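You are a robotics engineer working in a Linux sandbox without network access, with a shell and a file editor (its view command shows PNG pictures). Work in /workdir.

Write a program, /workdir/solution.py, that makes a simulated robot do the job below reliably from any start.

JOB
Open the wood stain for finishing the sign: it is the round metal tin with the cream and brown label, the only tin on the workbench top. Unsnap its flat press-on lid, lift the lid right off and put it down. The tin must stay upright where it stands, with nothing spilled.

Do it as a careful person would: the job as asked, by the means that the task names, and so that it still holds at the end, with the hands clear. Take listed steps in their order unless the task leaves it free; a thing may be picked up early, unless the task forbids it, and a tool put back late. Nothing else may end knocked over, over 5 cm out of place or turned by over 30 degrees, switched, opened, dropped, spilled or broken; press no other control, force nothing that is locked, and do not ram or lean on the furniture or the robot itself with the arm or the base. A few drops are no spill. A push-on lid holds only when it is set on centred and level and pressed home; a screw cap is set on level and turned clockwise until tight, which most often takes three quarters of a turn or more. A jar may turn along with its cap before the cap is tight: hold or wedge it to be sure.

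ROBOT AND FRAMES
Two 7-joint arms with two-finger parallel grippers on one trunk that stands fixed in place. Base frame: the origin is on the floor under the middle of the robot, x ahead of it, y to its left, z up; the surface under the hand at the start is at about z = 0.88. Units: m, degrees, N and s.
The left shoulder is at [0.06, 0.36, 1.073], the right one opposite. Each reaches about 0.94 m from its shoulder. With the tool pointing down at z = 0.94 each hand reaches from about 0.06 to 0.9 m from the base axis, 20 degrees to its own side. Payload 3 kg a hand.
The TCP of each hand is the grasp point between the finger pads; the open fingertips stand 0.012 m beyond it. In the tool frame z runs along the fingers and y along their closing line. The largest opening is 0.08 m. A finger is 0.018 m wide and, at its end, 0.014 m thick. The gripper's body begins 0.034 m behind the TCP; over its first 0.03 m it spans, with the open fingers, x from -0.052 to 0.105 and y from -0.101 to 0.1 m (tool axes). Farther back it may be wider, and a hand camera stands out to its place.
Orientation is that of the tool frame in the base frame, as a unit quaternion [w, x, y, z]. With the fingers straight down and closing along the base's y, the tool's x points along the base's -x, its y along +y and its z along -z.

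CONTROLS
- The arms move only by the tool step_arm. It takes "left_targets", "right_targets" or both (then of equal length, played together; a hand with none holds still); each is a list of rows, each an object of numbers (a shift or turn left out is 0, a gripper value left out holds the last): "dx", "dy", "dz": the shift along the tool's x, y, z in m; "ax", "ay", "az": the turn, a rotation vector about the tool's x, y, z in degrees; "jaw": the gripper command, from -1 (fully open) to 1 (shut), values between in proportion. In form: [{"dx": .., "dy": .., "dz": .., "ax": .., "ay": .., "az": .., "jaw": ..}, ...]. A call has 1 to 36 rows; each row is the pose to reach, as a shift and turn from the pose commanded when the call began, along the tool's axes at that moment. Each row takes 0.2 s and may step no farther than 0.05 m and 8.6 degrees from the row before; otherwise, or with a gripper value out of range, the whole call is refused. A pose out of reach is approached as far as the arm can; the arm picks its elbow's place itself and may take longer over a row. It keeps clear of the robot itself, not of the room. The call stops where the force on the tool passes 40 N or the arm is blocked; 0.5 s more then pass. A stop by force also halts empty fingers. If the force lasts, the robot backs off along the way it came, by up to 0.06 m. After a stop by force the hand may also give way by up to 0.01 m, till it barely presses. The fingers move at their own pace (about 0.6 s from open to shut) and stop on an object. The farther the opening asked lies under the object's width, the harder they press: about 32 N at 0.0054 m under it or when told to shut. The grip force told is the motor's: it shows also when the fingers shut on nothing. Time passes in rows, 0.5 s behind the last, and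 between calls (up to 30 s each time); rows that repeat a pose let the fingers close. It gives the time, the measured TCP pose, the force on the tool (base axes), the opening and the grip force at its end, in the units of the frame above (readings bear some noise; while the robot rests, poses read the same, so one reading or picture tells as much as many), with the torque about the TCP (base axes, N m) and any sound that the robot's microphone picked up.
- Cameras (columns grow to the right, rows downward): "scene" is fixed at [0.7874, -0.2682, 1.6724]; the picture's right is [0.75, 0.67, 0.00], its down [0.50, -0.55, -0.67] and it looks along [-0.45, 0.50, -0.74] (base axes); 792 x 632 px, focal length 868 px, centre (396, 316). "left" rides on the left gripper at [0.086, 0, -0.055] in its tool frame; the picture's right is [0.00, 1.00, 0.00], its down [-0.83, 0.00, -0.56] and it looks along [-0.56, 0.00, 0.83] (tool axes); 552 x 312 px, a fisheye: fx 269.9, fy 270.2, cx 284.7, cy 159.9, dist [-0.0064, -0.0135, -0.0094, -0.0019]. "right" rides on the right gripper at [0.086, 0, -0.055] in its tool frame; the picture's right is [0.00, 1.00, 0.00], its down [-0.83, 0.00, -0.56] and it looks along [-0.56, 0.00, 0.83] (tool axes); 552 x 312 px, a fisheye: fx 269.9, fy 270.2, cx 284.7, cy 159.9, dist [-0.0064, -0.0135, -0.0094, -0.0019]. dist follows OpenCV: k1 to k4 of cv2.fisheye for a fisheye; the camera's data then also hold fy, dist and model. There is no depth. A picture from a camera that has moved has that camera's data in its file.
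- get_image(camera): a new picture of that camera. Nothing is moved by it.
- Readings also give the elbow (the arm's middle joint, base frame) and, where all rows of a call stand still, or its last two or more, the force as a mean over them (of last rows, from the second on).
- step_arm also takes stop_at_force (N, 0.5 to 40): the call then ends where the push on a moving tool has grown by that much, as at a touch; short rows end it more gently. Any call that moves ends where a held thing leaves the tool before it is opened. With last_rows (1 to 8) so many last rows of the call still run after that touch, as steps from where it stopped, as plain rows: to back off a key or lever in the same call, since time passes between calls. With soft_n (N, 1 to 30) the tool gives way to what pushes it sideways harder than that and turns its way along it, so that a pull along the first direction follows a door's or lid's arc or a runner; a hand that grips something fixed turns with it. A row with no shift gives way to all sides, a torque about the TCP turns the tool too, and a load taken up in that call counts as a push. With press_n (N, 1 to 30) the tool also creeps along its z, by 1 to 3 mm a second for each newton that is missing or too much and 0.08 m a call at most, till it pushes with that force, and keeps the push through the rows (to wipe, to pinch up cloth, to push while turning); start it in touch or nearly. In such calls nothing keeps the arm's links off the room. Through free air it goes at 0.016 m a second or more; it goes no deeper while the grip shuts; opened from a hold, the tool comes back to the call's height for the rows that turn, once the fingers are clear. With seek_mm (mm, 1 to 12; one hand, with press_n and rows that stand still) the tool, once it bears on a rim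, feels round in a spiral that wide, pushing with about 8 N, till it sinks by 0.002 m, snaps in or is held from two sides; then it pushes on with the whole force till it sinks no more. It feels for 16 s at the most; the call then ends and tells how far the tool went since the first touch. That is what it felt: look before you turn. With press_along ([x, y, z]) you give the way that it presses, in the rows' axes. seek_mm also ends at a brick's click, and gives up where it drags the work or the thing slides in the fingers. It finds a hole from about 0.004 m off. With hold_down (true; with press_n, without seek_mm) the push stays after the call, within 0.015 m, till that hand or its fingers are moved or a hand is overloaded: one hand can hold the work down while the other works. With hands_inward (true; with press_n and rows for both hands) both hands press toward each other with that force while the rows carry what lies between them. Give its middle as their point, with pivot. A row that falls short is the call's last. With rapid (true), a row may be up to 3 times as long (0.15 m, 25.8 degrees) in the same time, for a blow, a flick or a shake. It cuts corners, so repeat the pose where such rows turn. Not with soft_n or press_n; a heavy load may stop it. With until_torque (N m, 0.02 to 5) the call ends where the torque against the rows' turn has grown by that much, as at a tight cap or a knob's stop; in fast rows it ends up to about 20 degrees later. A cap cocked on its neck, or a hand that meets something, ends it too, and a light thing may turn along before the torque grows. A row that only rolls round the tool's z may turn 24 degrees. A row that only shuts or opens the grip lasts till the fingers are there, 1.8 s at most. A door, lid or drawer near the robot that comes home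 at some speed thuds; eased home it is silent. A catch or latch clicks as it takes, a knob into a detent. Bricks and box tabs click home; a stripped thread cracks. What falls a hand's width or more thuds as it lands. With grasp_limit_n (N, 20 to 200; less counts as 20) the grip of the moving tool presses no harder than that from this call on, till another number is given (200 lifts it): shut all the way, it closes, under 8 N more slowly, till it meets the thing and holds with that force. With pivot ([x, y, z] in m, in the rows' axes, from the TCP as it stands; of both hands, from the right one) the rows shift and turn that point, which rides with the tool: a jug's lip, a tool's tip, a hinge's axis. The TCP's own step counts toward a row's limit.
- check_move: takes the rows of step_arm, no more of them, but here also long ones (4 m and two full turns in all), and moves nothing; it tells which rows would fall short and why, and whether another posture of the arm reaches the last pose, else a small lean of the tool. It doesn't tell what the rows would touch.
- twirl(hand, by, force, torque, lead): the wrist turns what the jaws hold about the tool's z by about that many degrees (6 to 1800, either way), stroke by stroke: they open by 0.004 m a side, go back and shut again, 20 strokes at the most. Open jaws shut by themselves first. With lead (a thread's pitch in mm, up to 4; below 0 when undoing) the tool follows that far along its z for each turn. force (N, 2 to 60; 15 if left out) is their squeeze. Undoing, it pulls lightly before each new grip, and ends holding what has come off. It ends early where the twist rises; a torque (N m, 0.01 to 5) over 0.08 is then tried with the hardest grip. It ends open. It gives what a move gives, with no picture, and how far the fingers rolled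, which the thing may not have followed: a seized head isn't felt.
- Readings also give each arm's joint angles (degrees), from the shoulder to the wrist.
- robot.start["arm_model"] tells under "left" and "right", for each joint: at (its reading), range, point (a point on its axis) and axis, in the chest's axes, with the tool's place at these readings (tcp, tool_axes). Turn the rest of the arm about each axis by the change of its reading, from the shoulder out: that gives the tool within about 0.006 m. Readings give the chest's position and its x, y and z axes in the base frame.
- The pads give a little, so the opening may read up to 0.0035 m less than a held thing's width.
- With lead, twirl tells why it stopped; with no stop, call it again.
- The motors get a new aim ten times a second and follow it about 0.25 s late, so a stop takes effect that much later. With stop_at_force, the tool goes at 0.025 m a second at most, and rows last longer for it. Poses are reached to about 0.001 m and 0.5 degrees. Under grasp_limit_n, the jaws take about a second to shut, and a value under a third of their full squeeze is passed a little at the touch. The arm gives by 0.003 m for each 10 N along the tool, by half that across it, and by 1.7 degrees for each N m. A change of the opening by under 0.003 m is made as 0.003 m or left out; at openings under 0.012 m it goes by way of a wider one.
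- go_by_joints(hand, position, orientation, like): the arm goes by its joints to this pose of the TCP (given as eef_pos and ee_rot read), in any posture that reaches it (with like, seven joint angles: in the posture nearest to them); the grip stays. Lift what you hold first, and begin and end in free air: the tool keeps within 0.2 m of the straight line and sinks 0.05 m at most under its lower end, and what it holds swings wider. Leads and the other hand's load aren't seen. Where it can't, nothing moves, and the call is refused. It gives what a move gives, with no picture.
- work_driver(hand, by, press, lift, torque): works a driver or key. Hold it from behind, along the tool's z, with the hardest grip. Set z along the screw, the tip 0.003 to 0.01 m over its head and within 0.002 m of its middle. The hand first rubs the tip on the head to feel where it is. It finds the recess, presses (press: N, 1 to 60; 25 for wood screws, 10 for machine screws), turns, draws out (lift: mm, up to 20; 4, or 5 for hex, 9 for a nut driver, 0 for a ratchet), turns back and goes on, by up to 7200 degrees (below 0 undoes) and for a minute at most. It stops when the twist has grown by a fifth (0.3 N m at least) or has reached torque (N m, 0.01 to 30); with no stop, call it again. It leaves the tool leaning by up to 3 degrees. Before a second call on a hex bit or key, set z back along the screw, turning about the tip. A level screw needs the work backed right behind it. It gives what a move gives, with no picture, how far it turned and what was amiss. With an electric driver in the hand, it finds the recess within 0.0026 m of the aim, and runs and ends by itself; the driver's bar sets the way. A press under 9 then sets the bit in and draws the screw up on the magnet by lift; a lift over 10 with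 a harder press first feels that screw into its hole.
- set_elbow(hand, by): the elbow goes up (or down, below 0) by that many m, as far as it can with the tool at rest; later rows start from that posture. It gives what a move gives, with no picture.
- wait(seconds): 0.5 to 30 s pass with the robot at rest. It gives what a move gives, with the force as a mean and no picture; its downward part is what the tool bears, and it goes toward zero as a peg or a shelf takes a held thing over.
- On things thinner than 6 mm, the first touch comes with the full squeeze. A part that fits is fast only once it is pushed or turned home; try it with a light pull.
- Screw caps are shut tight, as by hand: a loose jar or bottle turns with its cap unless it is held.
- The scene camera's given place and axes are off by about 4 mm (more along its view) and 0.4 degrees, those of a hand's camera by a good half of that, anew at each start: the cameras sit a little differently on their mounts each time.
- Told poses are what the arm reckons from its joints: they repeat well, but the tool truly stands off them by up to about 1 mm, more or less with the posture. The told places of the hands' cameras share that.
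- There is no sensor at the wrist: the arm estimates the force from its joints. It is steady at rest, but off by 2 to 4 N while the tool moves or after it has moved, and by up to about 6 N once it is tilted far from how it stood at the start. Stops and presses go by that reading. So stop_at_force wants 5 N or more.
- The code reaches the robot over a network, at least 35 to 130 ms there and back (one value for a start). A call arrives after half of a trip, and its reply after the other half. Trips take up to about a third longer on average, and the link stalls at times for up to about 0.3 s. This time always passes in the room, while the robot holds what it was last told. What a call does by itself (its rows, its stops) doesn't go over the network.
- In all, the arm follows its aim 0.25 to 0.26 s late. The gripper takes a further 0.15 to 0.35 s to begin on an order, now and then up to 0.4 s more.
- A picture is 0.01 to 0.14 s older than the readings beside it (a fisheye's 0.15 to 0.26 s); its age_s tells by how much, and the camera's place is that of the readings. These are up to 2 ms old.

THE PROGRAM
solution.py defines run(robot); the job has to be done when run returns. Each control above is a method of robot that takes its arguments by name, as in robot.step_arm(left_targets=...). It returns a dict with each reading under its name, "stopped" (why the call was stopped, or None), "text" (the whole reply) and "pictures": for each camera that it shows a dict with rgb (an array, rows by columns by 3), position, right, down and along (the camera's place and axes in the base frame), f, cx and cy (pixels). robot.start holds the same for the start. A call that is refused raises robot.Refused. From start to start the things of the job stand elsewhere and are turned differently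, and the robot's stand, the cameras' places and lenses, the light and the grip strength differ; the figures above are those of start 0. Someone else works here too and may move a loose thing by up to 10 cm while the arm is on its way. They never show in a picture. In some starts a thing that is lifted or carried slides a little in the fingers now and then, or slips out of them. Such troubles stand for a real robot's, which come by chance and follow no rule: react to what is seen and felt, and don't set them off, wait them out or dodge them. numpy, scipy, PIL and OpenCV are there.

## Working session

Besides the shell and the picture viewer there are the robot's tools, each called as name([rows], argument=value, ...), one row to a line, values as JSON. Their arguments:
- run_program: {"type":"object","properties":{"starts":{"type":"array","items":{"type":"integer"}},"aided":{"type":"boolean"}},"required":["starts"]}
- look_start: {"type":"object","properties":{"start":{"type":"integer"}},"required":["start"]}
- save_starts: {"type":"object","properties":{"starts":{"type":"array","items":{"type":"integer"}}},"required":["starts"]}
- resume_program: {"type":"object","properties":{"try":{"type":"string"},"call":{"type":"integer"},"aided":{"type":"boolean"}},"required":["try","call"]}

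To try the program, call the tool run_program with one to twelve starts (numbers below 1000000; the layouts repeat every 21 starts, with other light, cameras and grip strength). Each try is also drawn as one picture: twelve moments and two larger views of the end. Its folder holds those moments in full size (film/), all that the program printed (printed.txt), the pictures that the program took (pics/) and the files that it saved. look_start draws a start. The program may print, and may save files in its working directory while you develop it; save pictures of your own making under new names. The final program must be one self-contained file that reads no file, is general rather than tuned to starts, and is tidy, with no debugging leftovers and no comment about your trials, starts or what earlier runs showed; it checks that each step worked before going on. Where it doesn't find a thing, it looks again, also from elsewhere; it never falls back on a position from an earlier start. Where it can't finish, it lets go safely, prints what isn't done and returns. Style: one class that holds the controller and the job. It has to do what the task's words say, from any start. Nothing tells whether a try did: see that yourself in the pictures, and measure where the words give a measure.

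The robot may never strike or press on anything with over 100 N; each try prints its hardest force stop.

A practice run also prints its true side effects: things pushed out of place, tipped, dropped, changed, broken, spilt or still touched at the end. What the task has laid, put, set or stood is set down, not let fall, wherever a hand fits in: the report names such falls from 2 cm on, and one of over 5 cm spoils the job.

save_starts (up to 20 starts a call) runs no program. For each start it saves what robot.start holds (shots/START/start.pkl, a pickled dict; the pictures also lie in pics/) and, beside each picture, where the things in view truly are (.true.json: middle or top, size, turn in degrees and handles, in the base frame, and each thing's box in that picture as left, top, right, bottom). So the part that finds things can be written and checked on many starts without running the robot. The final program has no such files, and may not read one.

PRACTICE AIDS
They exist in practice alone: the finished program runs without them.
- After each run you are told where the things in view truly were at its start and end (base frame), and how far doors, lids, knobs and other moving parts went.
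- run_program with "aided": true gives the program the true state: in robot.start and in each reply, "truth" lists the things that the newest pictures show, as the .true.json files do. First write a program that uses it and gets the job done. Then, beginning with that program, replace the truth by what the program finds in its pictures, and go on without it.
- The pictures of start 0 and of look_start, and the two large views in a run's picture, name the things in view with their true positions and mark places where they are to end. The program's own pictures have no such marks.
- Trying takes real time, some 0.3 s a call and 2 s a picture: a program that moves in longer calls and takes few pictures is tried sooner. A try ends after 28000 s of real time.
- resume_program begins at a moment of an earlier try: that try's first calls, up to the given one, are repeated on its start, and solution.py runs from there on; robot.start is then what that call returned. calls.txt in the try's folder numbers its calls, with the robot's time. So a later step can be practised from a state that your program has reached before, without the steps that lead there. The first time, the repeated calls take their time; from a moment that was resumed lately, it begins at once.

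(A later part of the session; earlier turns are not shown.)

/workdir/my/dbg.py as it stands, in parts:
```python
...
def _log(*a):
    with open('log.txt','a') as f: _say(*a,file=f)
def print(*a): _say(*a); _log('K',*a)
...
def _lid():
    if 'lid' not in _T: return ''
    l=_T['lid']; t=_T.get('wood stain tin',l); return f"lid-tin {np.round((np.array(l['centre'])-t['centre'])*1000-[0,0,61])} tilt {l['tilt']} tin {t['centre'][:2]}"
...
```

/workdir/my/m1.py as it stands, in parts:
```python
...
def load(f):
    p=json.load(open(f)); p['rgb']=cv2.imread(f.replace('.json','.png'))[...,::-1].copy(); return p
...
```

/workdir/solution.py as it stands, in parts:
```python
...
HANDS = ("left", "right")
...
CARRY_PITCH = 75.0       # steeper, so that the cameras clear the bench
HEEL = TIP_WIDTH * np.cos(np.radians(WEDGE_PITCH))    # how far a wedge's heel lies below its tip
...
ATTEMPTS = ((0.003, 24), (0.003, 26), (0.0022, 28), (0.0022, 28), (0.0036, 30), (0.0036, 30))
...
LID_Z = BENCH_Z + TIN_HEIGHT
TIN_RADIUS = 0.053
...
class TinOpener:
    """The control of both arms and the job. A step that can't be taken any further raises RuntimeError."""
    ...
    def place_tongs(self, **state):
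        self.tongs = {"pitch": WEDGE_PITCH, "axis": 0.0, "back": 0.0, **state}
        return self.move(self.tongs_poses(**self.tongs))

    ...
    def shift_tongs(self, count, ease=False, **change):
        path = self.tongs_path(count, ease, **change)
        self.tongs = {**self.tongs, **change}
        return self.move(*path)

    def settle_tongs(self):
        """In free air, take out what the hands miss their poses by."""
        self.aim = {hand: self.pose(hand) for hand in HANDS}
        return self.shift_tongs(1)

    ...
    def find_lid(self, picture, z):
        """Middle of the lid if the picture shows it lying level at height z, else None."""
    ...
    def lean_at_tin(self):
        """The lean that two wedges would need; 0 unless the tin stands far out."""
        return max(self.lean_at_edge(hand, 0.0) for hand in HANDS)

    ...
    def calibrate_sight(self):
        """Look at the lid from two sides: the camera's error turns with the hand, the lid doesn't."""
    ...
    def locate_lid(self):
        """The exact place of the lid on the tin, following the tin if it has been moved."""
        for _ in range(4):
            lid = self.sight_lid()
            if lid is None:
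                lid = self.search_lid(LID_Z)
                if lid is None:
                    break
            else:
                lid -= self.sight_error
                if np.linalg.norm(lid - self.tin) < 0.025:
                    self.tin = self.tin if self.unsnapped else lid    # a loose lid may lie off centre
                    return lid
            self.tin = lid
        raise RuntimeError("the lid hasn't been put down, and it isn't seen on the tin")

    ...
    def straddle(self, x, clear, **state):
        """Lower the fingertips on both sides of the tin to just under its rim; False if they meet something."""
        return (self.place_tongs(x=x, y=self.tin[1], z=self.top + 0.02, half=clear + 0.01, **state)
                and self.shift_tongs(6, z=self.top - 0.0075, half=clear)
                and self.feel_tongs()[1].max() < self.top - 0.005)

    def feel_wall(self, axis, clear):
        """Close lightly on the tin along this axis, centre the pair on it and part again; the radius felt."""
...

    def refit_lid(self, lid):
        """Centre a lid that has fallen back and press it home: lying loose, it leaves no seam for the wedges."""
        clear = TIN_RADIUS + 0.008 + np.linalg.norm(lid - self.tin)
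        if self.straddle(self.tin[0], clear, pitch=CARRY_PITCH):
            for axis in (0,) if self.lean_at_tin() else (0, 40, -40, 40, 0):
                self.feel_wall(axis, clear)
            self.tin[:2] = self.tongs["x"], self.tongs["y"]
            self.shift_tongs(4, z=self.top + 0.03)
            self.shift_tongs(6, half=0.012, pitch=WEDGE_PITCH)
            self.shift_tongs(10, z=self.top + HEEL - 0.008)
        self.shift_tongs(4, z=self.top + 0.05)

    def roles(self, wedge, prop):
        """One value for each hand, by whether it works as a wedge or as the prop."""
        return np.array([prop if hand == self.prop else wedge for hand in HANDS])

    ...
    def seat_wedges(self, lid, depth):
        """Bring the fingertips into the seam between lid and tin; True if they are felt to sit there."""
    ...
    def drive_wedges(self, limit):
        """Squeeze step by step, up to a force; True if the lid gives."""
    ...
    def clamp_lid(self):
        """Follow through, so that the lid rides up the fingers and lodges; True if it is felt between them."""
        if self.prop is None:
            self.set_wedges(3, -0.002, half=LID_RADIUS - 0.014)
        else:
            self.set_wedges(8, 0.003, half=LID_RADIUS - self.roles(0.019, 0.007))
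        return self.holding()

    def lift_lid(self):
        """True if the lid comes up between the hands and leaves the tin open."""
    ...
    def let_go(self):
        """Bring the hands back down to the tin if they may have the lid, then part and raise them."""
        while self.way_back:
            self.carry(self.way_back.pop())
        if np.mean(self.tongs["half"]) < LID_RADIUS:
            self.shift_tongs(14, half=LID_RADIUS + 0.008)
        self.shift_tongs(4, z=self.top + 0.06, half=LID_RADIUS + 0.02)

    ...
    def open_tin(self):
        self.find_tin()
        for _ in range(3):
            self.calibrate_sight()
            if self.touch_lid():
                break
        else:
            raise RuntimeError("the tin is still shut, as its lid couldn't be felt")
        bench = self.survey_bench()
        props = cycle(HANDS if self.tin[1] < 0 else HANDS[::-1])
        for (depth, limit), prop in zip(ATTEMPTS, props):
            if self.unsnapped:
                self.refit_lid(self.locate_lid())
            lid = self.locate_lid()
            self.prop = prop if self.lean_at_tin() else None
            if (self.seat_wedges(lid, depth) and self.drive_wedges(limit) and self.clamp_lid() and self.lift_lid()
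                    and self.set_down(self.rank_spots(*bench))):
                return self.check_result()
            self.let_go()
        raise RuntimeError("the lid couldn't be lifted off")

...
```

View /workdir/my/v.png

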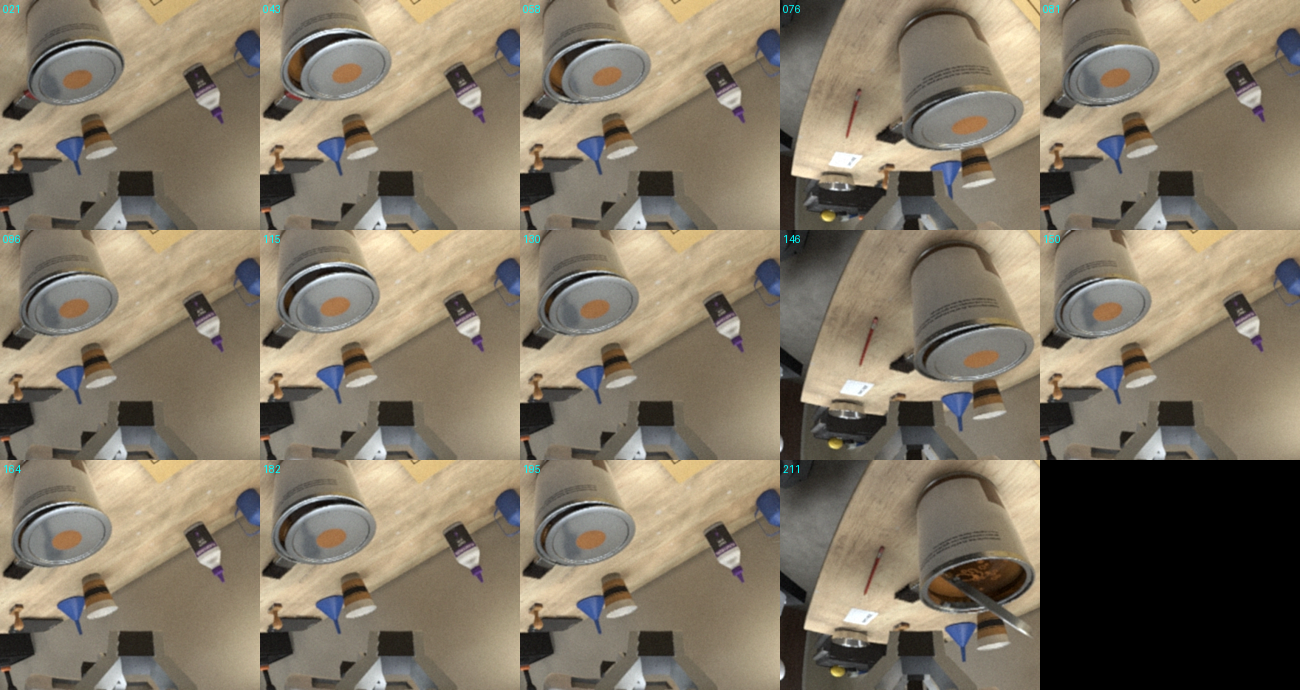

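```bash
cd /workdir; python3 - <<'E'
s=open('my/sol_v13.py').read()
def rep(a,b):
    global s
    assert s.count(a)==1,a
    s=s.replace(a,b)
rep('''                if np.linalg.norm(lid - self.tin) < 0.025:
                    self.tin = self.tin if self.unsnapped else lid    # a loose lid may lie off centre
                    return lid
''','''                shift = np.linalg.norm(lid - self.tin)
                if self.unsnapped and shift < 0.045:    # a loose lid may lie off centre
                    return lid
                if shift < 0.025:
                    self.tin = lid
                    return lid
''')
rep('''    def refit_lid(self, lid):
        """Centre a lid that has fallen back and press it home: lying loose, it leaves no seam for the wedges."""
        clear = TIN_RADIUS + 0.008 + np.linalg.norm(lid - self.tin)
''','''    def slide_lid(self, lid):
        """Rest both fingertips lightly on a loose lid and slide it over the middle of the tin."""
        x, y, _ = (lid + self.tin) / 2    # the tin bears the lid here, so that it can't tip
        dx, dy, _ = self.tin - lid
        self.place_tongs(x=x, y=y, z=self.top + 0.03, half=0.012)
        self.settle_tongs()
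        self.shift_tongs(10, z=self.top + HEEL - 0.003)
        self.shift_tongs(10, x=x + dx, y=y + dy)
        self.shift_tongs(4, z=self.top + 0.03)

    def refit_lid(self):
        """Centre a lid that has fallen back and press it home: lying loose, it leaves no seam for the wedges."""
        lid = self.locate_lid()
        for _ in range(3):
            if np.linalg.norm(lid - self.tin) > 0.003:
                self.slide_lid(lid)
                lid = self.locate_lid()
        clear = TIN_RADIUS + 0.008 + np.linalg.norm(lid - self.tin)
''')
rep("self.refit_lid(self.locate_lid())","self.refit_lid()")
open('my/sol_v14.py','w').write(s)
E
python3 - <<'E'
import json,sys,numpy as np
from PIL import Image
sys.path.insert(0,'/workdir/my')
import sol_v14 as m
s=m.TinOpener.__new__(m.TinOpener)
def pic(n):
    p=json.load(open('/workdir/runs/088_start815/pics/%s_left.json'%n)); p['rgb']=np.array(Image.open('/workdir/runs/088_start815/pics/%s_left.png'%n).convert('RGB')); return p
a,b=s.find_lid(pic('002'),m.LID_Z),s.find_lid(pic('005'),m.LID_Z)
f,g=(m.Rotation.from_euler('z',x,degrees=True).as_matrix() for x in (140,90))
e=g@np.append(np.linalg.solve((f-g)[:2,:2],(a-b)[:2]),0); print('err',e)
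for n in ('021','043','058','081','096'): print(n,s.find_lid(pic(n),m.LID_Z)-e)
open('/workdir/my/p5.py','w').write('''
def run(robot):
    s=TinOpener(robot); s.sight_error=np.array(%r); s.tin=np.array(%r); s.unsnapped=True
    s.tongs=dict(x=s.tin[0],y=s.tin[1],z=s.top+.06,half=.07,pitch=58.,axis=0.,back=0.)
    s.refit_lid(); lid=s.locate_lid(); print('snapped',not s.unsnapped,lid)
    s.prop='left'
    print(s.seat_wedges(lid,.003) and s.drive_wedges(26) and s.clamp_lid() and s.lift_lid())
'''%(e.tolist(),(s.find_lid(pic('021'),m.LID_Z)-e).tolist()))
E
cat my/sol_v14.py my/dbg.py my/p5.py > solution.py
```

```text
err [-0.00115436  0.00406025  0.        ]
021 [0.86544065 0.00931652 1.001     ]
043 [0.8763496  0.01617181 1.001     ]
058 [0.87641527 0.0100506  1.001     ]
081 [0.86300294 0.01096351 1.001     ]
096 [0.86295209 0.0133133  1.001     ]
```

resume_program(try="088_start815", call=35, aided=true)

```text
start 815: the program ran to its end; ended at 99 s after 32 calls; force stops 0; side effects: stain tin is still touched; stain tin/cap is still touched; picture: runs/089_start815/film.png
truly, at the start (base frame, m): wood stain tin middle [0.866, 0.011, 0.938], turned -45.0 degrees; index card middle [0.559, -0.332, 0.881], turned -131.0 degrees; rubber stamp middle [0.658, -0.431, 0.919], turned -135.0 degrees; pencil middle [0.686, -0.12, 0.884], turned -123.0 degrees; lid middle [0.866, 0.011, 0.999], turned -45.0 degrees; paint brush middle [0.803, -0.152, 0.888], turned -140.0 degrees; steel parts dish middle [0.438, -0.495, 0.901], turned -45.0 degrees
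truly, at the end (base frame, m): wood stain tin middle [0.866, 0.008, 0.938], turned -44.0 degrees; lid middle [0.866, 0.004, 0.999], turned -48.0 degrees; paint brush middle [0.803, -0.152, 0.888], turned -140.0 degrees; stirring rod middle [0.859, -0.209, 0.883], turned -130.0 degrees; double-sided sign middle [1.032, 0.13, 0.886], turned -133.0 degrees; pencil middle [0.686, -0.12, 0.884], turned -123.0 degrees; paper cup middle [0.923, -0.357, 0.936], turned -45.0 degrees; glue bottle middle [1.202, -0.184, 0.967], turned -135.0 degrees; right workbench drawer middle [0.663, -0.28, 0.759], slid to 0.0 (shut 0.0, open 0.385); index card middle [0.559, -0.332, 0.881], turned -131.0 degrees; rubber stamp middle [0.658, -0.431, 0.919], turned -135.0 degrees
truly, parts that move: left workbench drawer slides from 0 (shut) to 385 (open) mm: 0 at the start, 0 to 0 on the way, 0 at the end; right workbench drawer slides from 0 (shut) to 385 (open) mm: 0 at the start, 0 to 0 on the way, 0 at the end; kitchen scale tare button slides from 0 (shut) to 2 (open) mm: -0 at the start, -0 to -0 on the way, -0 at the end
snapped True [0.9 0.  1. ]
False
```

```bash
cd /workdir; cp my/sol_v13.py solution.py; cut -c1-110 runs/$(ls runs | tail -1)/log.txt | head -60
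```

```text
K loc [-0.5  0.9] lid-tin [15. -7.  0.] tilt 0 tin [0.862, 0.022]
  cmd h12.0 z30.0 a0 | h11.8 z[30.3 29.7] H0 P
  cmd h12.0 z6.0 a0 | h11.7 z[9.3 9.5] H-0 P
  cmd h12.0 z6.0 a0 | h11.7 z[9.3 8.9] H-0 P
  cmd h12.0 z30.0 a0 | h11.9 z[29.6 30.2] H-1 P
K loc [-1.   1.8] lid-tin [  4. -13.   0.] tilt 0 tin [0.862, 0.022]
  cmd h62.5 z-7.5 a0 | h62.4 z[-7.4 -8. ] H1 P
  cmd h62.5 z-7.5 a0 | h62.5 z[-7.4 -7.4] H1 P
  cmd h62.5 z-7.5 a0 | h62.5 z[-7.8 -7.2] H1 P
  cmd h49.5 z-7.5 a0 | h52.5 z[-7.5 -6.6] H7 P
  cmd h62.5 z-7.5 a0 | h62.1 z[-8.  -7.9] H-0 P
W r0=52.5
  cmd h62.5 z30.0 a0 | h62.6 z[29.9 29.4] H0 P
  cmd h12.0 z30.0 a0 | h11.8 z[30.  30.1] H-1 P
  cmd h12.0 z1.0 a0 | h12.0 z[8.4 7.7] H-1 P
   txt heard: snap
  cmd h12.0 z50.0 a0 | h11.7 z[49.9 49.8] H-0 
K loc [-1.   1.5] 
K snapped True [0.9 0.  1. ]
  cmd h60.0 z-7.5 a0 | h59.9 z[-7.7 -7.8] H0 
  cmd h60.0 z-7.5 a-12 | h59.7 z[-8.1 -7.6] H1 
  cmd h60.0 z-7.5 a-12 | h59.8 z[-6.7 -7.4] H1 
  cmd h49.5 z-7.5 a-12 | h52.3 z[-7.6 -9.5] H5 
  cmd h60.0 z-7.5 a-12 | h59.8 z[-7.5 -7.8] H-0 
W r-12=52.3
  cmd h60.0 z[-6.5 -3. ] a-12 | h59.7 z[-6.5 -3.2] H-0 
  cmd h60.0 z[-6.5 -3. ] a-12 | h59.9 z[-6.1 -3.5] H-0 
  cmd h49.5 z[-6.5 -3. ] a-12 | h53.3 z[-6.2 -2.4] H7 
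  cmd h49.5 z[-6.5 -5. ] a-12 | h53.4 z[-6.2 -4.1] H7 
  cmd h47.0 z[-6.5 -4.7] a-12 | h52.1 z[-6.5 -7.8] H9 
K seat False -12.0
K False
```

```bash
cd /workdir; python3 - <<'E'
s=open('my/sol_v14.py').read()
old=s[s.index('    def slide_lid(self, lid):'):s.index('    def roles(self')]
new='''    def feel_tin(self):
        """Find the tin by touch under a loose lid, which also pushes in the lid's overhang."""
        clear = TIN_RADIUS + 0.008 + np.linalg.norm(self.locate_lid() - self.tin)
        if self.straddle(self.tin[0], clear, pitch=CARRY_PITCH):
            for axis in (0,) if self.lean_at_tin() else (0, 40, -40, 40, 0):
                self.feel_wall(axis, clear)
            self.tin[:2] = self.tongs["x"], self.tongs["y"]
        self.shift_tongs(4, z=self.top + 0.05)

    def refit_lid(self):
        """Centre a lid that has fallen back and press it home: lying loose, it leaves no seam for the wedges."""
        self.feel_tin()
        x, y, _ = self.locate_lid()
        self.place_tongs(x=x, y=y, z=self.top + 0.03, half=0.012)
        self.settle_tongs()
        self.shift_tongs(10, z=self.top + HEEL - 0.003)
        self.shift_tongs(10, x=self.tin[0], y=self.tin[1])    # the lid slides along under the fingertips
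        self.shift_tongs(4, z=self.top + HEEL - 0.009)
        self.shift_tongs(4, z=self.top + 0.05)

'''
open('my/sol_v15.py','w').write(s.replace(old,new))
p=open('my/p5.py').read()
p=p[:p.index('    s.refit_lid()')]+'''    for (depth,limit),prop in zip(ATTEMPTS[1:4],cycle(HANDS)):
        if s.unsnapped: s.refit_lid()
        lid=s.locate_lid(); s.prop=prop if s.lean_at_tin() else None
        _log('K at',s.unsnapped,_lid())
        if s.seat_wedges(lid,depth) and s.drive_wedges(limit) and s.clamp_lid() and s.lift_lid(): return
        s.let_go()
'''
open('my/p5b.py','w').write(p)
E
cat my/sol_v15.py my/dbg.py my/p5b.py > solution.py; python3 -m py_compile solution.py && echo ok
```

```text
ok
```

resume_program(try="088_start815", call=35, aided=true)

```text
start 815: the program ran to its end; ended at 107 s after 37 calls; force stops 0; side effects: stain tin/cap is still touched; picture: runs/090_start815/film.png
truly, at the start (base frame, m): wood stain tin middle [0.866, 0.011, 0.938], turned -45.0 degrees; index card middle [0.559, -0.332, 0.881], turned -131.0 degrees; rubber stamp middle [0.658, -0.431, 0.919], turned -135.0 degrees; pencil middle [0.686, -0.12, 0.884], turned -123.0 degrees; lid middle [0.866, 0.011, 0.999], turned -45.0 degrees; paint brush middle [0.803, -0.152, 0.888], turned -140.0 degrees; steel parts dish middle [0.438, -0.495, 0.901], turned -45.0 degrees
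truly, at the end (base frame, m): wood stain tin middle [0.865, 0.006, 0.938], turned -46.0 degrees; lid middle [0.801, 0.014, 1.064], turned -44.0 degrees; paint brush middle [0.803, -0.152, 0.888], turned -140.0 degrees; pencil middle [0.686, -0.12, 0.884], turned -123.0 degrees; stirring rod middle [0.859, -0.209, 0.883], turned -130.0 degrees; double-sided sign middle [1.032, 0.13, 0.886], turned -133.0 degrees; paper cup middle [0.923, -0.357, 0.936], turned -45.0 degrees; index card middle [0.559, -0.332, 0.881], turned -131.0 degrees; rubber stamp middle [0.658, -0.431, 0.919], turned -135.0 degrees
```

```bash
cd /workdir; cp my/sol_v13.py solution.py; grep -E '^K|heard|STOP' runs/$(ls runs | tail -1)/log.txt | cut -c1-110
```

```text
K loc [-0.9  1.5] lid-tin [15. -7.  0.] tilt 0 tin [0.862, 0.022]
K loc [-1.2  1.1] lid-tin [16. -1.  0.] tilt 0 tin [0.862, 0.009]
   txt heard: snap
K loc [-0.8  1.2] 
K at False lid-tin [ 4. -1.  0.] tilt 0 tin [0.862, 0.009]
K seat True -12.0
   txt heard: pop
K drive True P o12
K clamp True h44.1 H10
K share 0.98 med 0.41
K stain True h46.0 H13
K lift True lid-tin [-64.   8.  65.] tilt 7 tin [0.865, 0.006]
```

```bash
cd /workdir; python3 - <<'E'
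p=open('my/p5b.py').read()
p='''
def run(robot):
    s=TinOpener(robot); s.tin=np.array([0.586,0.084,LID_Z]); s.unsnapped=True
    s.place_tongs(x=s.tin[0],y=s.tin[1],z=s.top+.04,half=.075)
    s.calibrate_sight(); tin=s.tin.copy()
    s.place_tongs(x=tin[0],y=tin[1],z=s.top+.03,half=.012); s.shift_tongs(10,z=s.top+HEEL-0.002)
    s.shift_tongs(10,x=tin[0]+0.022,y=tin[1]-0.012); s.shift_tongs(4,z=s.top+.05)
'''+p[p.index('    for (depth'):]
open('my/p5c.py','w').write(p)
E
cat my/sol_v15.py my/dbg.py my/p5c.py > solution.py; python3 -m py_compile solution.py && echo ok
```

```text
ok
```

resume_program(try="058_start1038", call=36, aided=true)

```text
start 1038: the program ran to its end; ended at 174 s after 65 calls; force stops 1, the hardest at 40 N; side effects: stain tin/cap is still touched; picture: runs/091_start1038/film.png
truly, at the start (base frame, m): wood stain tin middle [0.586, 0.084, 0.938], turned 123.0 degrees; vice jaw middle [0.485, 0.57, 0.95], slid to -0.0 (shut 0.0, open 0.08); lid middle [0.586, 0.084, 0.999], turned 123.0 degrees; vice screw bar middle [0.41, 0.57, 0.926], turned to -0.0 degrees (shut 0.0, open 200.0); double-sided sign middle [0.683, 0.285, 0.886], turned -88.0 degrees; pencil middle [0.57, -0.25, 0.884], turned -78.0 degrees; paint brush middle [0.72, -0.077, 0.888], turned -95.0 degrees; stirring rod middle [0.8, -0.077, 0.883], turned -85.0 degrees; left workbench drawer middle [0.667, 0.279, 0.759], slid to 0.0 (shut 0.0, open 0.385); paper cup middle [0.95, -0.137, 0.936], turned 0.0 degrees; index card middle [0.63, -0.49, 0.881], turned -86.0 degrees
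truly, at the end (base frame, m): wood stain tin middle [0.589, 0.087, 0.938], turned 123.0 degrees; lid middle [0.589, 0.09, 1.062], turned 125.0 degrees; paint brush middle [0.72, -0.077, 0.888], turned -95.0 degrees; double-sided sign middle [0.683, 0.285, 0.886], turned -88.0 degrees; stirring rod middle [0.8, -0.077, 0.883], turned -85.0 degrees; pencil middle [0.57, -0.25, 0.884], turned -78.0 degrees; left workbench drawer middle [0.667, 0.279, 0.759], slid to 0.0 (shut 0.0, open 0.385); glue bottle middle [0.98, 0.07, 0.967], turned -90.0 degrees; paper cup middle [0.95, -0.137, 0.936], turned 0.0 degrees; oil can middle [0.98, 0.28, 0.973], turned -80.0 degrees
truly, parts that move: vice jaw slides from 0 (shut) to 80 (open) mm: -0 at the start, -0 to -0 on the way, -0 at the end; vice screw bar turns from 0 (shut) to 200 (open) degrees: -0 at the start, -0 to -0 on the way, -0 at the end; left workbench drawer slides from 0 (shut) to 385 (open) mm: 0 at the start, 0 to 0 on the way, 0 at the end
```

```bash
cd /workdir; cp my/sol_v13.py solution.py; grep -E '^K|heard|STOP' runs/$(ls runs | tail -1)/log.txt | cut -c1-110
```

```text
K loc [0.9 0.9] lid-tin [ 0. -1.  2.] tilt 0 tin [0.602, 0.075]
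K loc [0.1 0.1] lid-tin [0. 0. 2.] tilt 0 tin [0.588, 0.084]
   txt heard: snap
K loc [0.1 1.6] 
K at False lid-tin [0. 0. 0.] tilt 0 tin [0.588, 0.084]
K seat True 0.0
   txt heard: pop
K drive True P o10
K clamp True h47.6 H22
K share 1.00 med 0.42
K stain True h47.1 H21
K lift True lid-tin [ 0.  2. 62.] tilt 8 tin [0.589, 0.087]
```

```bash
cd /workdir; cp my/sol_v15.py my/sol.py; cp my/sol.py solution.py; python3 -m py_compile solution.py && awk 'length>120' solution.py; diff my/sol_v11.py solution.py; wc -l solution.py
```

```text
478,479c478,482
<                 if np.linalg.norm(lid - self.tin) < 0.025:
<                     self.tin = self.tin if self.unsnapped else lid    # a loose lid may lie off centre
---
>                 shift = np.linalg.norm(lid - self.tin)
>                 if self.unsnapped and shift < 0.045:    # a loose lid may lie off centre
>                     return lid
>                 if shift < 0.025:
>                     self.tin = lid
506,508c509,511
<     def refit_lid(self, lid):
<         """Centre a lid that has fallen back and press it home: lying loose, it leaves no seam for the wedges."""
<         clear = TIN_RADIUS + 0.008 + np.linalg.norm(lid - self.tin)
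---
>     def feel_tin(self):
>         """Find the tin by touch under a loose lid, which also pushes in the lid's overhang."""
>         clear = TIN_RADIUS + 0.008 + np.linalg.norm(self.locate_lid() - self.tin)
513,515c516,526
<             self.shift_tongs(4, z=self.top + 0.03)
<             self.shift_tongs(6, half=0.012, pitch=WEDGE_PITCH)
<             self.shift_tongs(10, z=self.top + HEEL - 0.008)
---
>         self.shift_tongs(4, z=self.top + 0.05)
> 
>     def refit_lid(self):
>         """Centre a lid that has fallen back and press it home: lying loose, it leaves no seam for the wedges."""
>         self.feel_tin()
>         x, y, _ = self.locate_lid()
>         self.place_tongs(x=x, y=y, z=self.top + 0.03, half=0.012)
>         self.settle_tongs()
>         self.shift_tongs(10, z=self.top + HEEL - 0.003)
>         self.shift_tongs(10, x=self.tin[0], y=self.tin[1])    # the lid slides along under the fingertips
>         self.shift_tongs(4, z=self.top + HEEL - 0.009)
573,574c584,590
<         x = self.tongs["x"] - 0.007 * self.lean_at_tin()    # stretched arms draw back, to stay within reach
<         self.shift_tongs(10, ease=True, x=x, z=self.top + 0.05)
---
>         if self.prop is None:
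>             self.shift_tongs(10, ease=True, z=self.top + 0.05)
>         else:
>             # Stretched arms draw back to stay within reach. The lid lies aslant, so they go
>             # slowly and the wedge steepens, which keeps the lid's edge in its notch.
>             x = self.tongs["x"] - 0.007 * self.lean_at_tin()
>             self.shift_tongs(20, ease=True, x=x, z=self.top + 0.05, pitch=PROP_PITCH)
654c670
<                 self.refit_lid(self.locate_lid())
---
>                 self.refit_lid()
692 solution.py
```

run_program(starts=[941,962,983,1004,1109,1130,1151,1172,1193,1214,1235,1256])

```text
start 941: the program ran to its end; ended at 84 s after 49 calls; force stops 0; side effects: none; picture: runs/092_start941/film.png
truly, at the start (base frame, m): wood stain tin middle [0.866, 0.011, 0.938], turned -45.0 degrees; index card middle [0.559, -0.332, 0.881], turned -131.0 degrees; pencil middle [0.686, -0.12, 0.884], turned -123.0 degrees; rubber stamp middle [0.658, -0.431, 0.919], turned -135.0 degrees; paint brush middle [0.803, -0.152, 0.888], turned -140.0 degrees; steel parts dish middle [0.438, -0.495, 0.901], turned -45.0 degrees; right workbench drawer middle [0.663, -0.28, 0.759], slid to 0.0 (shut 0.0, open 0.385); stirring rod middle [0.859, -0.209, 0.883], turned -130.0 degrees; lid middle [0.866, 0.011, 0.999], turned -45.0 degrees; paper cup middle [0.923, -0.357, 0.936], turned -45.0 degrees
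truly, at the end (base frame, m): wood stain tin middle [0.866, 0.014, 0.938], turned -46.0 degrees; lid middle [0.573, -0.203, 0.882], turned -56.0 degrees; index card middle [0.558, -0.341, 0.881], turned -130.0 degrees; pencil middle [0.686, -0.12, 0.884], turned -123.0 degrees; rubber stamp middle [0.658, -0.431, 0.919], turned -135.0 degrees; steel parts dish middle [0.438, -0.495, 0.901], turned -45.0 degrees
truly, parts that move: right workbench drawer slides from 0 (shut) to 385 (open) mm: 0 at the start, 0 to 0 on the way, 0 at the end; kitchen scale tare button slides from 0 (shut) to 2 (open) mm: -0 at the start, -0 to -0 on the way, -0 at the end
Done: the tin stands open and its lid lies on the bench.

start 962: the program ran to its end; ended at 99 s after 55 calls; force stops 0; side effects: none; picture: runs/092_start962/film.png
truly, at the start (base frame, m): wood stain tin middle [0.866, 0.011, 0.938], turned -45.0 degrees; index card middle [0.559, -0.332, 0.881], turned -131.0 degrees; rubber stamp middle [0.658, -0.431, 0.919], turned -135.0 degrees; steel parts dish middle [0.439, -0.495, 0.901], turned -45.0 degrees; pencil middle [0.686, -0.12, 0.884], turned -123.0 degrees; lid middle [0.866, 0.011, 0.999], turned -45.0 degrees; paint brush middle [0.803, -0.152, 0.888], turned -140.0 degrees
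truly, at the end (base frame, m): wood stain tin middle [0.865, 0.015, 0.938], turned -47.0 degrees; lid middle [0.519, -0.243, 0.883], turned -100.0 degrees; index card middle [0.559, -0.332, 0.881], turned -131.0 degrees; pencil middle [0.686, -0.12, 0.884], turned -123.0 degrees; rubber stamp middle [0.658, -0.431, 0.919], turned -135.0 degrees; steel parts dish middle [0.439, -0.495, 0.901], turned -45.0 degrees
truly, parts that move: right workbench drawer slides from 0 (shut) to 385 (open) mm: 0 at the start, 0 to 0 on the way, 0 at the end; kitchen scale tare button slides from 0 (shut) to 2 (open) mm: -0 at the start, -0 to -0 on the way, -0 at the end
Done: the tin stands open and its lid lies on the bench.

start 983: the program ran to its end; ended at 86 s after 51 calls; force stops 0; side effects: none; picture: runs/092_start983/film.png
truly, at the start (base frame, m): wood stain tin middle [0.866, 0.011, 0.938], turned -45.0 degrees; index card middle [0.559, -0.332, 0.881], turned -131.0 degrees; rubber stamp middle [0.658, -0.431, 0.919], turned -135.0 degrees; pencil middle [0.686, -0.12, 0.884], turned -123.0 degrees; paint brush middle [0.803, -0.152, 0.888], turned -140.0 degrees; stirring rod middle [0.859, -0.209, 0.883], turned -130.0 degrees; steel parts dish middle [0.438, -0.495, 0.901], turned -45.0 degrees; right workbench drawer middle [0.663, -0.28, 0.759], slid to 0.0 (shut 0.0, open 0.385); lid middle [0.866, 0.011, 0.999], turned -45.0 degrees; paper cup middle [0.923, -0.357, 0.936], turned -45.0 degrees; funnel middle [0.856, -0.53, 0.942], turned -45.0 degrees
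truly, at the end (base frame, m): wood stain tin middle [0.866, 0.014, 0.938], turned -47.0 degrees; lid middle [0.567, -0.203, 0.882], turned -26.0 degrees; index card middle [0.559, -0.332, 0.881], turned -131.0 degrees; pencil middle [0.686, -0.12, 0.884], turned -123.0 degrees; rubber stamp middle [0.658, -0.431, 0.919], turned -135.0 degrees; steel parts dish middle [0.438, -0.495, 0.901], turned -45.0 degrees
truly, parts that move: right workbench drawer slides from 0 (shut) to 385 (open) mm: 0 at the start, 0 to 0 on the way, 0 at the end; kitchen scale tare button slides from 0 (shut) to 2 (open) mm: -0 at the start, -0 to -0 on the way, -0 at the end
Done: the tin stands open and its lid lies on the bench.

start 1004: the program ran to its end; ended at 82 s after 48 calls; force stops 0; side effects: none; picture: runs/092_start1004/film.png
truly, at the start (base frame, m): wood stain tin middle [0.866, 0.011, 0.938], turned -45.0 degrees; index card middle [0.559, -0.332, 0.881], turned -131.0 degrees; pencil middle [0.686, -0.12, 0.884], turned -123.0 degrees; rubber stamp middle [0.658, -0.431, 0.919], turned -135.0 degrees; steel parts dish middle [0.439, -0.495, 0.901], turned -45.0 degrees; paint brush middle [0.803, -0.152, 0.888], turned -140.0 degrees
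truly, at the end (base frame, m): wood stain tin middle [0.867, 0.014, 0.938], turned -46.0 degrees; lid middle [0.511, -0.25, 0.882], turned -41.0 degrees; index card middle [0.56, -0.337, 0.881], turned -131.0 degrees; pencil middle [0.686, -0.12, 0.884], turned -123.0 degrees; rubber stamp middle [0.658, -0.431, 0.919], turned -135.0 degrees; steel parts dish middle [0.439, -0.495, 0.901], turned -45.0 degrees
truly, parts that move: right workbench drawer slides from 0 (shut) to 385 (open) mm: 0 at the start, 0 to 0 on the way, 0 at the end; kitchen scale tare button slides from 0 (shut) to 2 (open) mm: -0 at the start, -0 to -0 on the way, -0 at the end
Done: the tin stands open and its lid lies on the bench.

start 1109: the program ran to its end; ended at 85 s after 48 calls; force stops 0; side effects: none; picture: runs/092_start1109/film.png
truly, at the start (base frame, m): wood stain tin middle [0.866, 0.011, 0.938], turned -45.0 degrees; index card middle [0.559, -0.332, 0.881], turned -131.0 degrees; rubber stamp middle [0.658, -0.431, 0.919], turned -135.0 degrees; pencil middle [0.686, -0.12, 0.884], turned -123.0 degrees; lid middle [0.866, 0.011, 0.999], turned -45.0 degrees; paint brush middle [0.803, -0.152, 0.888], turned -140.0 degrees; stirring rod middle [0.859, -0.208, 0.883], turned -130.0 degrees; paper cup middle [0.923, -0.357, 0.936], turned -45.0 degrees
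truly, at the end (base frame, m): wood stain tin middle [0.866, 0.013, 0.938], turned -46.0 degrees; lid middle [0.569, -0.207, 0.882], turned -56.0 degrees; index card middle [0.558, -0.337, 0.881], turned -131.0 degrees; pencil middle [0.686, -0.12, 0.884], turned -123.0 degrees; rubber stamp middle [0.658, -0.431, 0.919], turned -135.0 degrees; steel parts dish middle [0.439, -0.495, 0.901], turned -45.0 degrees
truly, parts that move: right workbench drawer slides from 0 (shut) to 385 (open) mm: 0 at the start, 0 to 0 on the way, 0 at the end; kitchen scale tare button slides from 0 (shut) to 2 (open) mm: -0 at the start, -0 to -0 on the way, -0 at the end
Done: the tin stands open and its lid lies on the bench.

start 1130: the program ran to its end; ended at 85 s after 49 calls; force stops 0; side effects: none; picture: runs/092_start1130/film.png
truly, at the start (base frame, m): wood stain tin middle [0.866, 0.011, 0.938], turned -45.0 degrees; pencil middle [0.686, -0.12, 0.884], turned -123.0 degrees; index card middle [0.559, -0.332, 0.881], turned -131.0 degrees; paint brush middle [0.803, -0.152, 0.888], turned -140.0 degrees; rubber stamp middle [0.658, -0.431, 0.919], turned -135.0 degrees; lid middle [0.866, 0.011, 0.999], turned -45.0 degrees; stirring rod middle [0.859, -0.208, 0.883], turned -130.0 degrees; right workbench drawer middle [0.663, -0.28, 0.759], slid to 0.0 (shut 0.0, open 0.385); paper cup middle [0.923, -0.357, 0.936], turned -45.0 degrees; steel parts dish middle [0.439, -0.495, 0.901], turned -45.0 degrees
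truly, at the end (base frame, m): wood stain tin middle [0.866, 0.014, 0.938], turned -45.0 degrees; lid middle [0.553, -0.212, 0.882], turned -86.0 degrees; index card middle [0.559, -0.333, 0.881], turned -131.0 degrees; pencil middle [0.686, -0.12, 0.884], turned -123.0 degrees; rubber stamp middle [0.658, -0.431, 0.919], turned -135.0 degrees; steel parts dish middle [0.439, -0.495, 0.901], turned -45.0 degrees
truly, parts that move: right workbench drawer slides from 0 (shut) to 385 (open) mm: 0 at the start, 0 to 0 on the way, 0 at the end; kitchen scale tare button slides from 0 (shut) to 2 (open) mm: -0 at the start, -0 to -0 on the way, -0 at the end
Done: the tin stands open and its lid lies on the bench.

start 1151: the program ran to its end; ended at 90 s after 54 calls; force stops 0; side effects: none; picture: runs/092_start1151/film.png
truly, at the start (base frame, m): wood stain tin middle [0.866, 0.011, 0.938], turned -45.0 degrees; pencil middle [0.686, -0.12, 0.884], turned -123.0 degrees; index card middle [0.559, -0.332, 0.881], turned -131.0 degrees; paint brush middle [0.803, -0.152, 0.888], turned -140.0 degrees; rubber stamp middle [0.658, -0.431, 0.919], turned -135.0 degrees; lid middle [0.866, 0.011, 0.999], turned -45.0 degrees; stirring rod middle [0.859, -0.208, 0.883], turned -130.0 degrees; right workbench drawer middle [0.663, -0.28, 0.759], slid to 0.0 (shut 0.0, open 0.385); steel parts dish middle [0.439, -0.495, 0.901], turned -45.0 degrees
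truly, at the end (base frame, m): wood stain tin middle [0.866, 0.015, 0.938], turned -46.0 degrees; lid middle [0.568, -0.201, 0.882], turned -41.0 degrees; index card middle [0.56, -0.339, 0.881], turned -131.0 degrees; pencil middle [0.686, -0.12, 0.884], turned -123.0 degrees; rubber stamp middle [0.658, -0.431, 0.919], turned -135.0 degrees; steel parts dish middle [0.439, -0.495, 0.901], turned -45.0 degrees
truly, parts that move: right workbench drawer slides from 0 (shut) to 385 (open) mm: 0 at the start, 0 to 0 on the way, 0 at the end; kitchen scale tare button slides from 0 (shut) to 2 (open) mm: -0 at the start, -0 to -0 on the way, -0 at the end
Done: the tin stands open and its lid lies on the bench.

start 1172: the program ran to its end; ended at 88 s after 51 calls; force stops 0; side effects: none; picture: runs/092_start1172/film.png
truly, at the start (base frame, m): wood stain tin middle [0.866, 0.011, 0.938], turned -45.0 degrees; index card middle [0.559, -0.332, 0.881], turned -131.0 degrees; pencil middle [0.686, -0.12, 0.884], turned -123.0 degrees; rubber stamp middle [0.658, -0.431, 0.919], turned -135.0 degrees; paint brush middle [0.803, -0.152, 0.888], turned -140.0 degrees; stirring rod middle [0.859, -0.208, 0.883], turned -130.0 degrees; lid middle [0.866, 0.011, 0.999], turned -45.0 degrees; right workbench drawer middle [0.663, -0.28, 0.759], slid to 0.0 (shut 0.0, open 0.385); steel parts dish middle [0.439, -0.495, 0.901], turned -45.0 degrees; paper cup middle [0.923, -0.357, 0.936], turned -45.0 degrees
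truly, at the end (base frame, m): wood stain tin middle [0.866, 0.015, 0.938], turned -45.0 degrees; lid middle [0.547, -0.216, 0.883], turned -86.0 degrees; index card middle [0.559, -0.332, 0.881], turned -131.0 degrees; pencil middle [0.686, -0.12, 0.884], turned -123.0 degrees; rubber stamp middle [0.658, -0.431, 0.919], turned -135.0 degrees; steel parts dish middle [0.439, -0.495, 0.901], turned -45.0 degrees
truly, parts that move: right workbench drawer slides from 0 (shut) to 385 (open) mm: 0 at the start, 0 to 0 on the way, 0 at the end; kitchen scale tare button slides from 0 (shut) to 2 (open) mm: -0 at the start, -0 to -0 on the way, -0 at the end
Done: the tin stands open and its lid lies on the bench.

start 1193: the program ran to its end; ended at 84 s after 48 calls; force stops 0; side effects: none; picture: runs/092_start1193/film.png
truly, at the start (base frame, m): wood stain tin middle [0.866, 0.011, 0.938], turned -45.0 degrees; index card middle [0.559, -0.332, 0.881], turned -131.0 degrees; lid middle [0.866, 0.011, 0.999], turned -45.0 degrees; rubber stamp middle [0.658, -0.431, 0.919], turned -135.0 degrees; pencil middle [0.686, -0.12, 0.884], turned -123.0 degrees; steel parts dish middle [0.438, -0.495, 0.901], turned -45.0 degrees; paint brush middle [0.803, -0.152, 0.888], turned -140.0 degrees
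truly, at the end (base frame, m): wood stain tin middle [0.863, 0.014, 0.938], turned -48.0 degrees; lid middle [0.568, -0.203, 0.882], turned -56.0 degrees; index card middle [0.554, -0.342, 0.881], turned -134.0 degrees; pencil middle [0.686, -0.12, 0.884], turned -123.0 degrees; rubber stamp middle [0.658, -0.431, 0.919], turned -135.0 degrees; steel parts dish middle [0.438, -0.495, 0.901], turned -45.0 degrees
truly, parts that move: right workbench drawer slides from 0 (shut) to 385 (open) mm: 0 at the start, 0 to 0 on the way, 0 at the end; kitchen scale tare button slides from 0 (shut) to 2 (open) mm: -0 at the start, -0 to -0 on the way, -0 at the end
Done: the tin stands open and its lid lies on the bench.

start 1214: the program ran to its end; ended at 81 s after 49 calls; force stops 0; side effects: none; picture: runs/092_start1214/film.png
truly, at the start (base frame, m): wood stain tin middle [0.866, 0.011, 0.938], turned -45.0 degrees; index card middle [0.559, -0.332, 0.881], turned -131.0 degrees; pencil middle [0.686, -0.12, 0.884], turned -123.0 degrees
truly, at the end (base frame, m): wood stain tin middle [0.866, 0.013, 0.938], turned -46.0 degrees; index card middle [0.559, -0.332, 0.881], turned -131.0 degrees; lid middle [0.67, -0.283, 0.883], turned -26.0 degrees; pencil middle [0.686, -0.12, 0.884], turned -123.0 degrees; rubber stamp middle [0.658, -0.431, 0.919], turned -135.0 degrees; steel parts dish middle [0.439, -0.495, 0.901], turned -45.0 degrees
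truly, parts that move: kitchen scale tare button slides from 0 (shut) to 2 (open) mm: -0 at the start, -0 to -0 on the way, -0 at the end; right workbench drawer slides from 0 (shut) to 385 (open) mm: 0 at the start, 0 to 0 on the way, 0 at the end
Done: the tin stands open and its lid lies on the bench.

start 1235: the program ran to its end; ended at 85 s after 50 calls; force stops 0; side effects: none; picture: runs/092_start1235/film.png
truly, at the start (base frame, m): wood stain tin middle [0.866, 0.011, 0.938], turned -45.0 degrees; index card middle [0.559, -0.332, 0.881], turned -131.0 degrees; pencil middle [0.686, -0.12, 0.884], turned -123.0 degrees; rubber stamp middle [0.658, -0.431, 0.919], turned -135.0 degrees; lid middle [0.866, 0.011, 0.999], turned -45.0 degrees; paint brush middle [0.803, -0.152, 0.888], turned -140.0 degrees; stirring rod middle [0.859, -0.209, 0.883], turned -130.0 degrees; steel parts dish middle [0.438, -0.495, 0.901], turned -45.0 degrees; right workbench drawer middle [0.663, -0.28, 0.759], slid to 0.0 (shut 0.0, open 0.385); paper cup middle [0.923, -0.357, 0.936], turned -45.0 degrees
truly, at the end (base frame, m): wood stain tin middle [0.865, 0.012, 0.938], turned -46.0 degrees; lid middle [0.565, -0.202, 0.882], turned -56.0 degrees; index card middle [0.558, -0.342, 0.881], turned -131.0 degrees; pencil middle [0.686, -0.12, 0.884], turned -123.0 degrees; rubber stamp middle [0.658, -0.431, 0.919], turned -135.0 degrees; steel parts dish middle [0.438, -0.495, 0.901], turned -45.0 degrees
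truly, parts that move: right workbench drawer slides from 0 (shut) to 385 (open) mm: 0 at the start, 0 to 0 on the way, 0 at the end; kitchen scale tare button slides from 0 (shut) to 2 (open) mm: -0 at the start, -0 to -0 on the way, -0 at the end
Done: the tin stands open and its lid lies on the bench.

start 1256: the program ran to its end; ended at 84 s after 48 calls; force stops 0; side effects: none; picture: runs/092_start1256/film.png
truly, at the start (base frame, m): wood stain tin middle [0.866, 0.011, 0.938], turned -45.0 degrees; index card middle [0.559, -0.332, 0.881], turned -131.0 degrees; pencil middle [0.686, -0.12, 0.884], turned -123.0 degrees; rubber stamp middle [0.658, -0.431, 0.919], turned -135.0 degrees; paint brush middle [0.803, -0.152, 0.888], turned -140.0 degrees; steel parts dish middle [0.438, -0.495, 0.901], turned -45.0 degrees; right workbench drawer middle [0.663, -0.28, 0.759], slid to 0.0 (shut 0.0, open 0.385); stirring rod middle [0.859, -0.209, 0.883], turned -130.0 degrees; lid middle [0.866, 0.011, 0.999], turned -45.0 degrees
truly, at the end (base frame, m): wood stain tin middle [0.865, 0.013, 0.938], turned -47.0 degrees; lid middle [0.507, -0.246, 0.882], turned -41.0 degrees; index card middle [0.56, -0.341, 0.881], turned -131.0 degrees; pencil middle [0.686, -0.12, 0.884], turned -123.0 degrees; rubber stamp middle [0.658, -0.431, 0.919], turned -135.0 degrees; steel parts dish middle [0.438, -0.495, 0.901], turned -45.0 degrees
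truly, parts that move: right workbench drawer slides from 0 (shut) to 385 (open) mm: 0 at the start, 0 to 0 on the way, 0 at the end; kitchen scale tare button slides from 0 (shut) to 2 (open) mm: -0 at the start, -0 to -0 on the way, -0 at the end
Done: the tin stands open and its lid lies on the bench.
```

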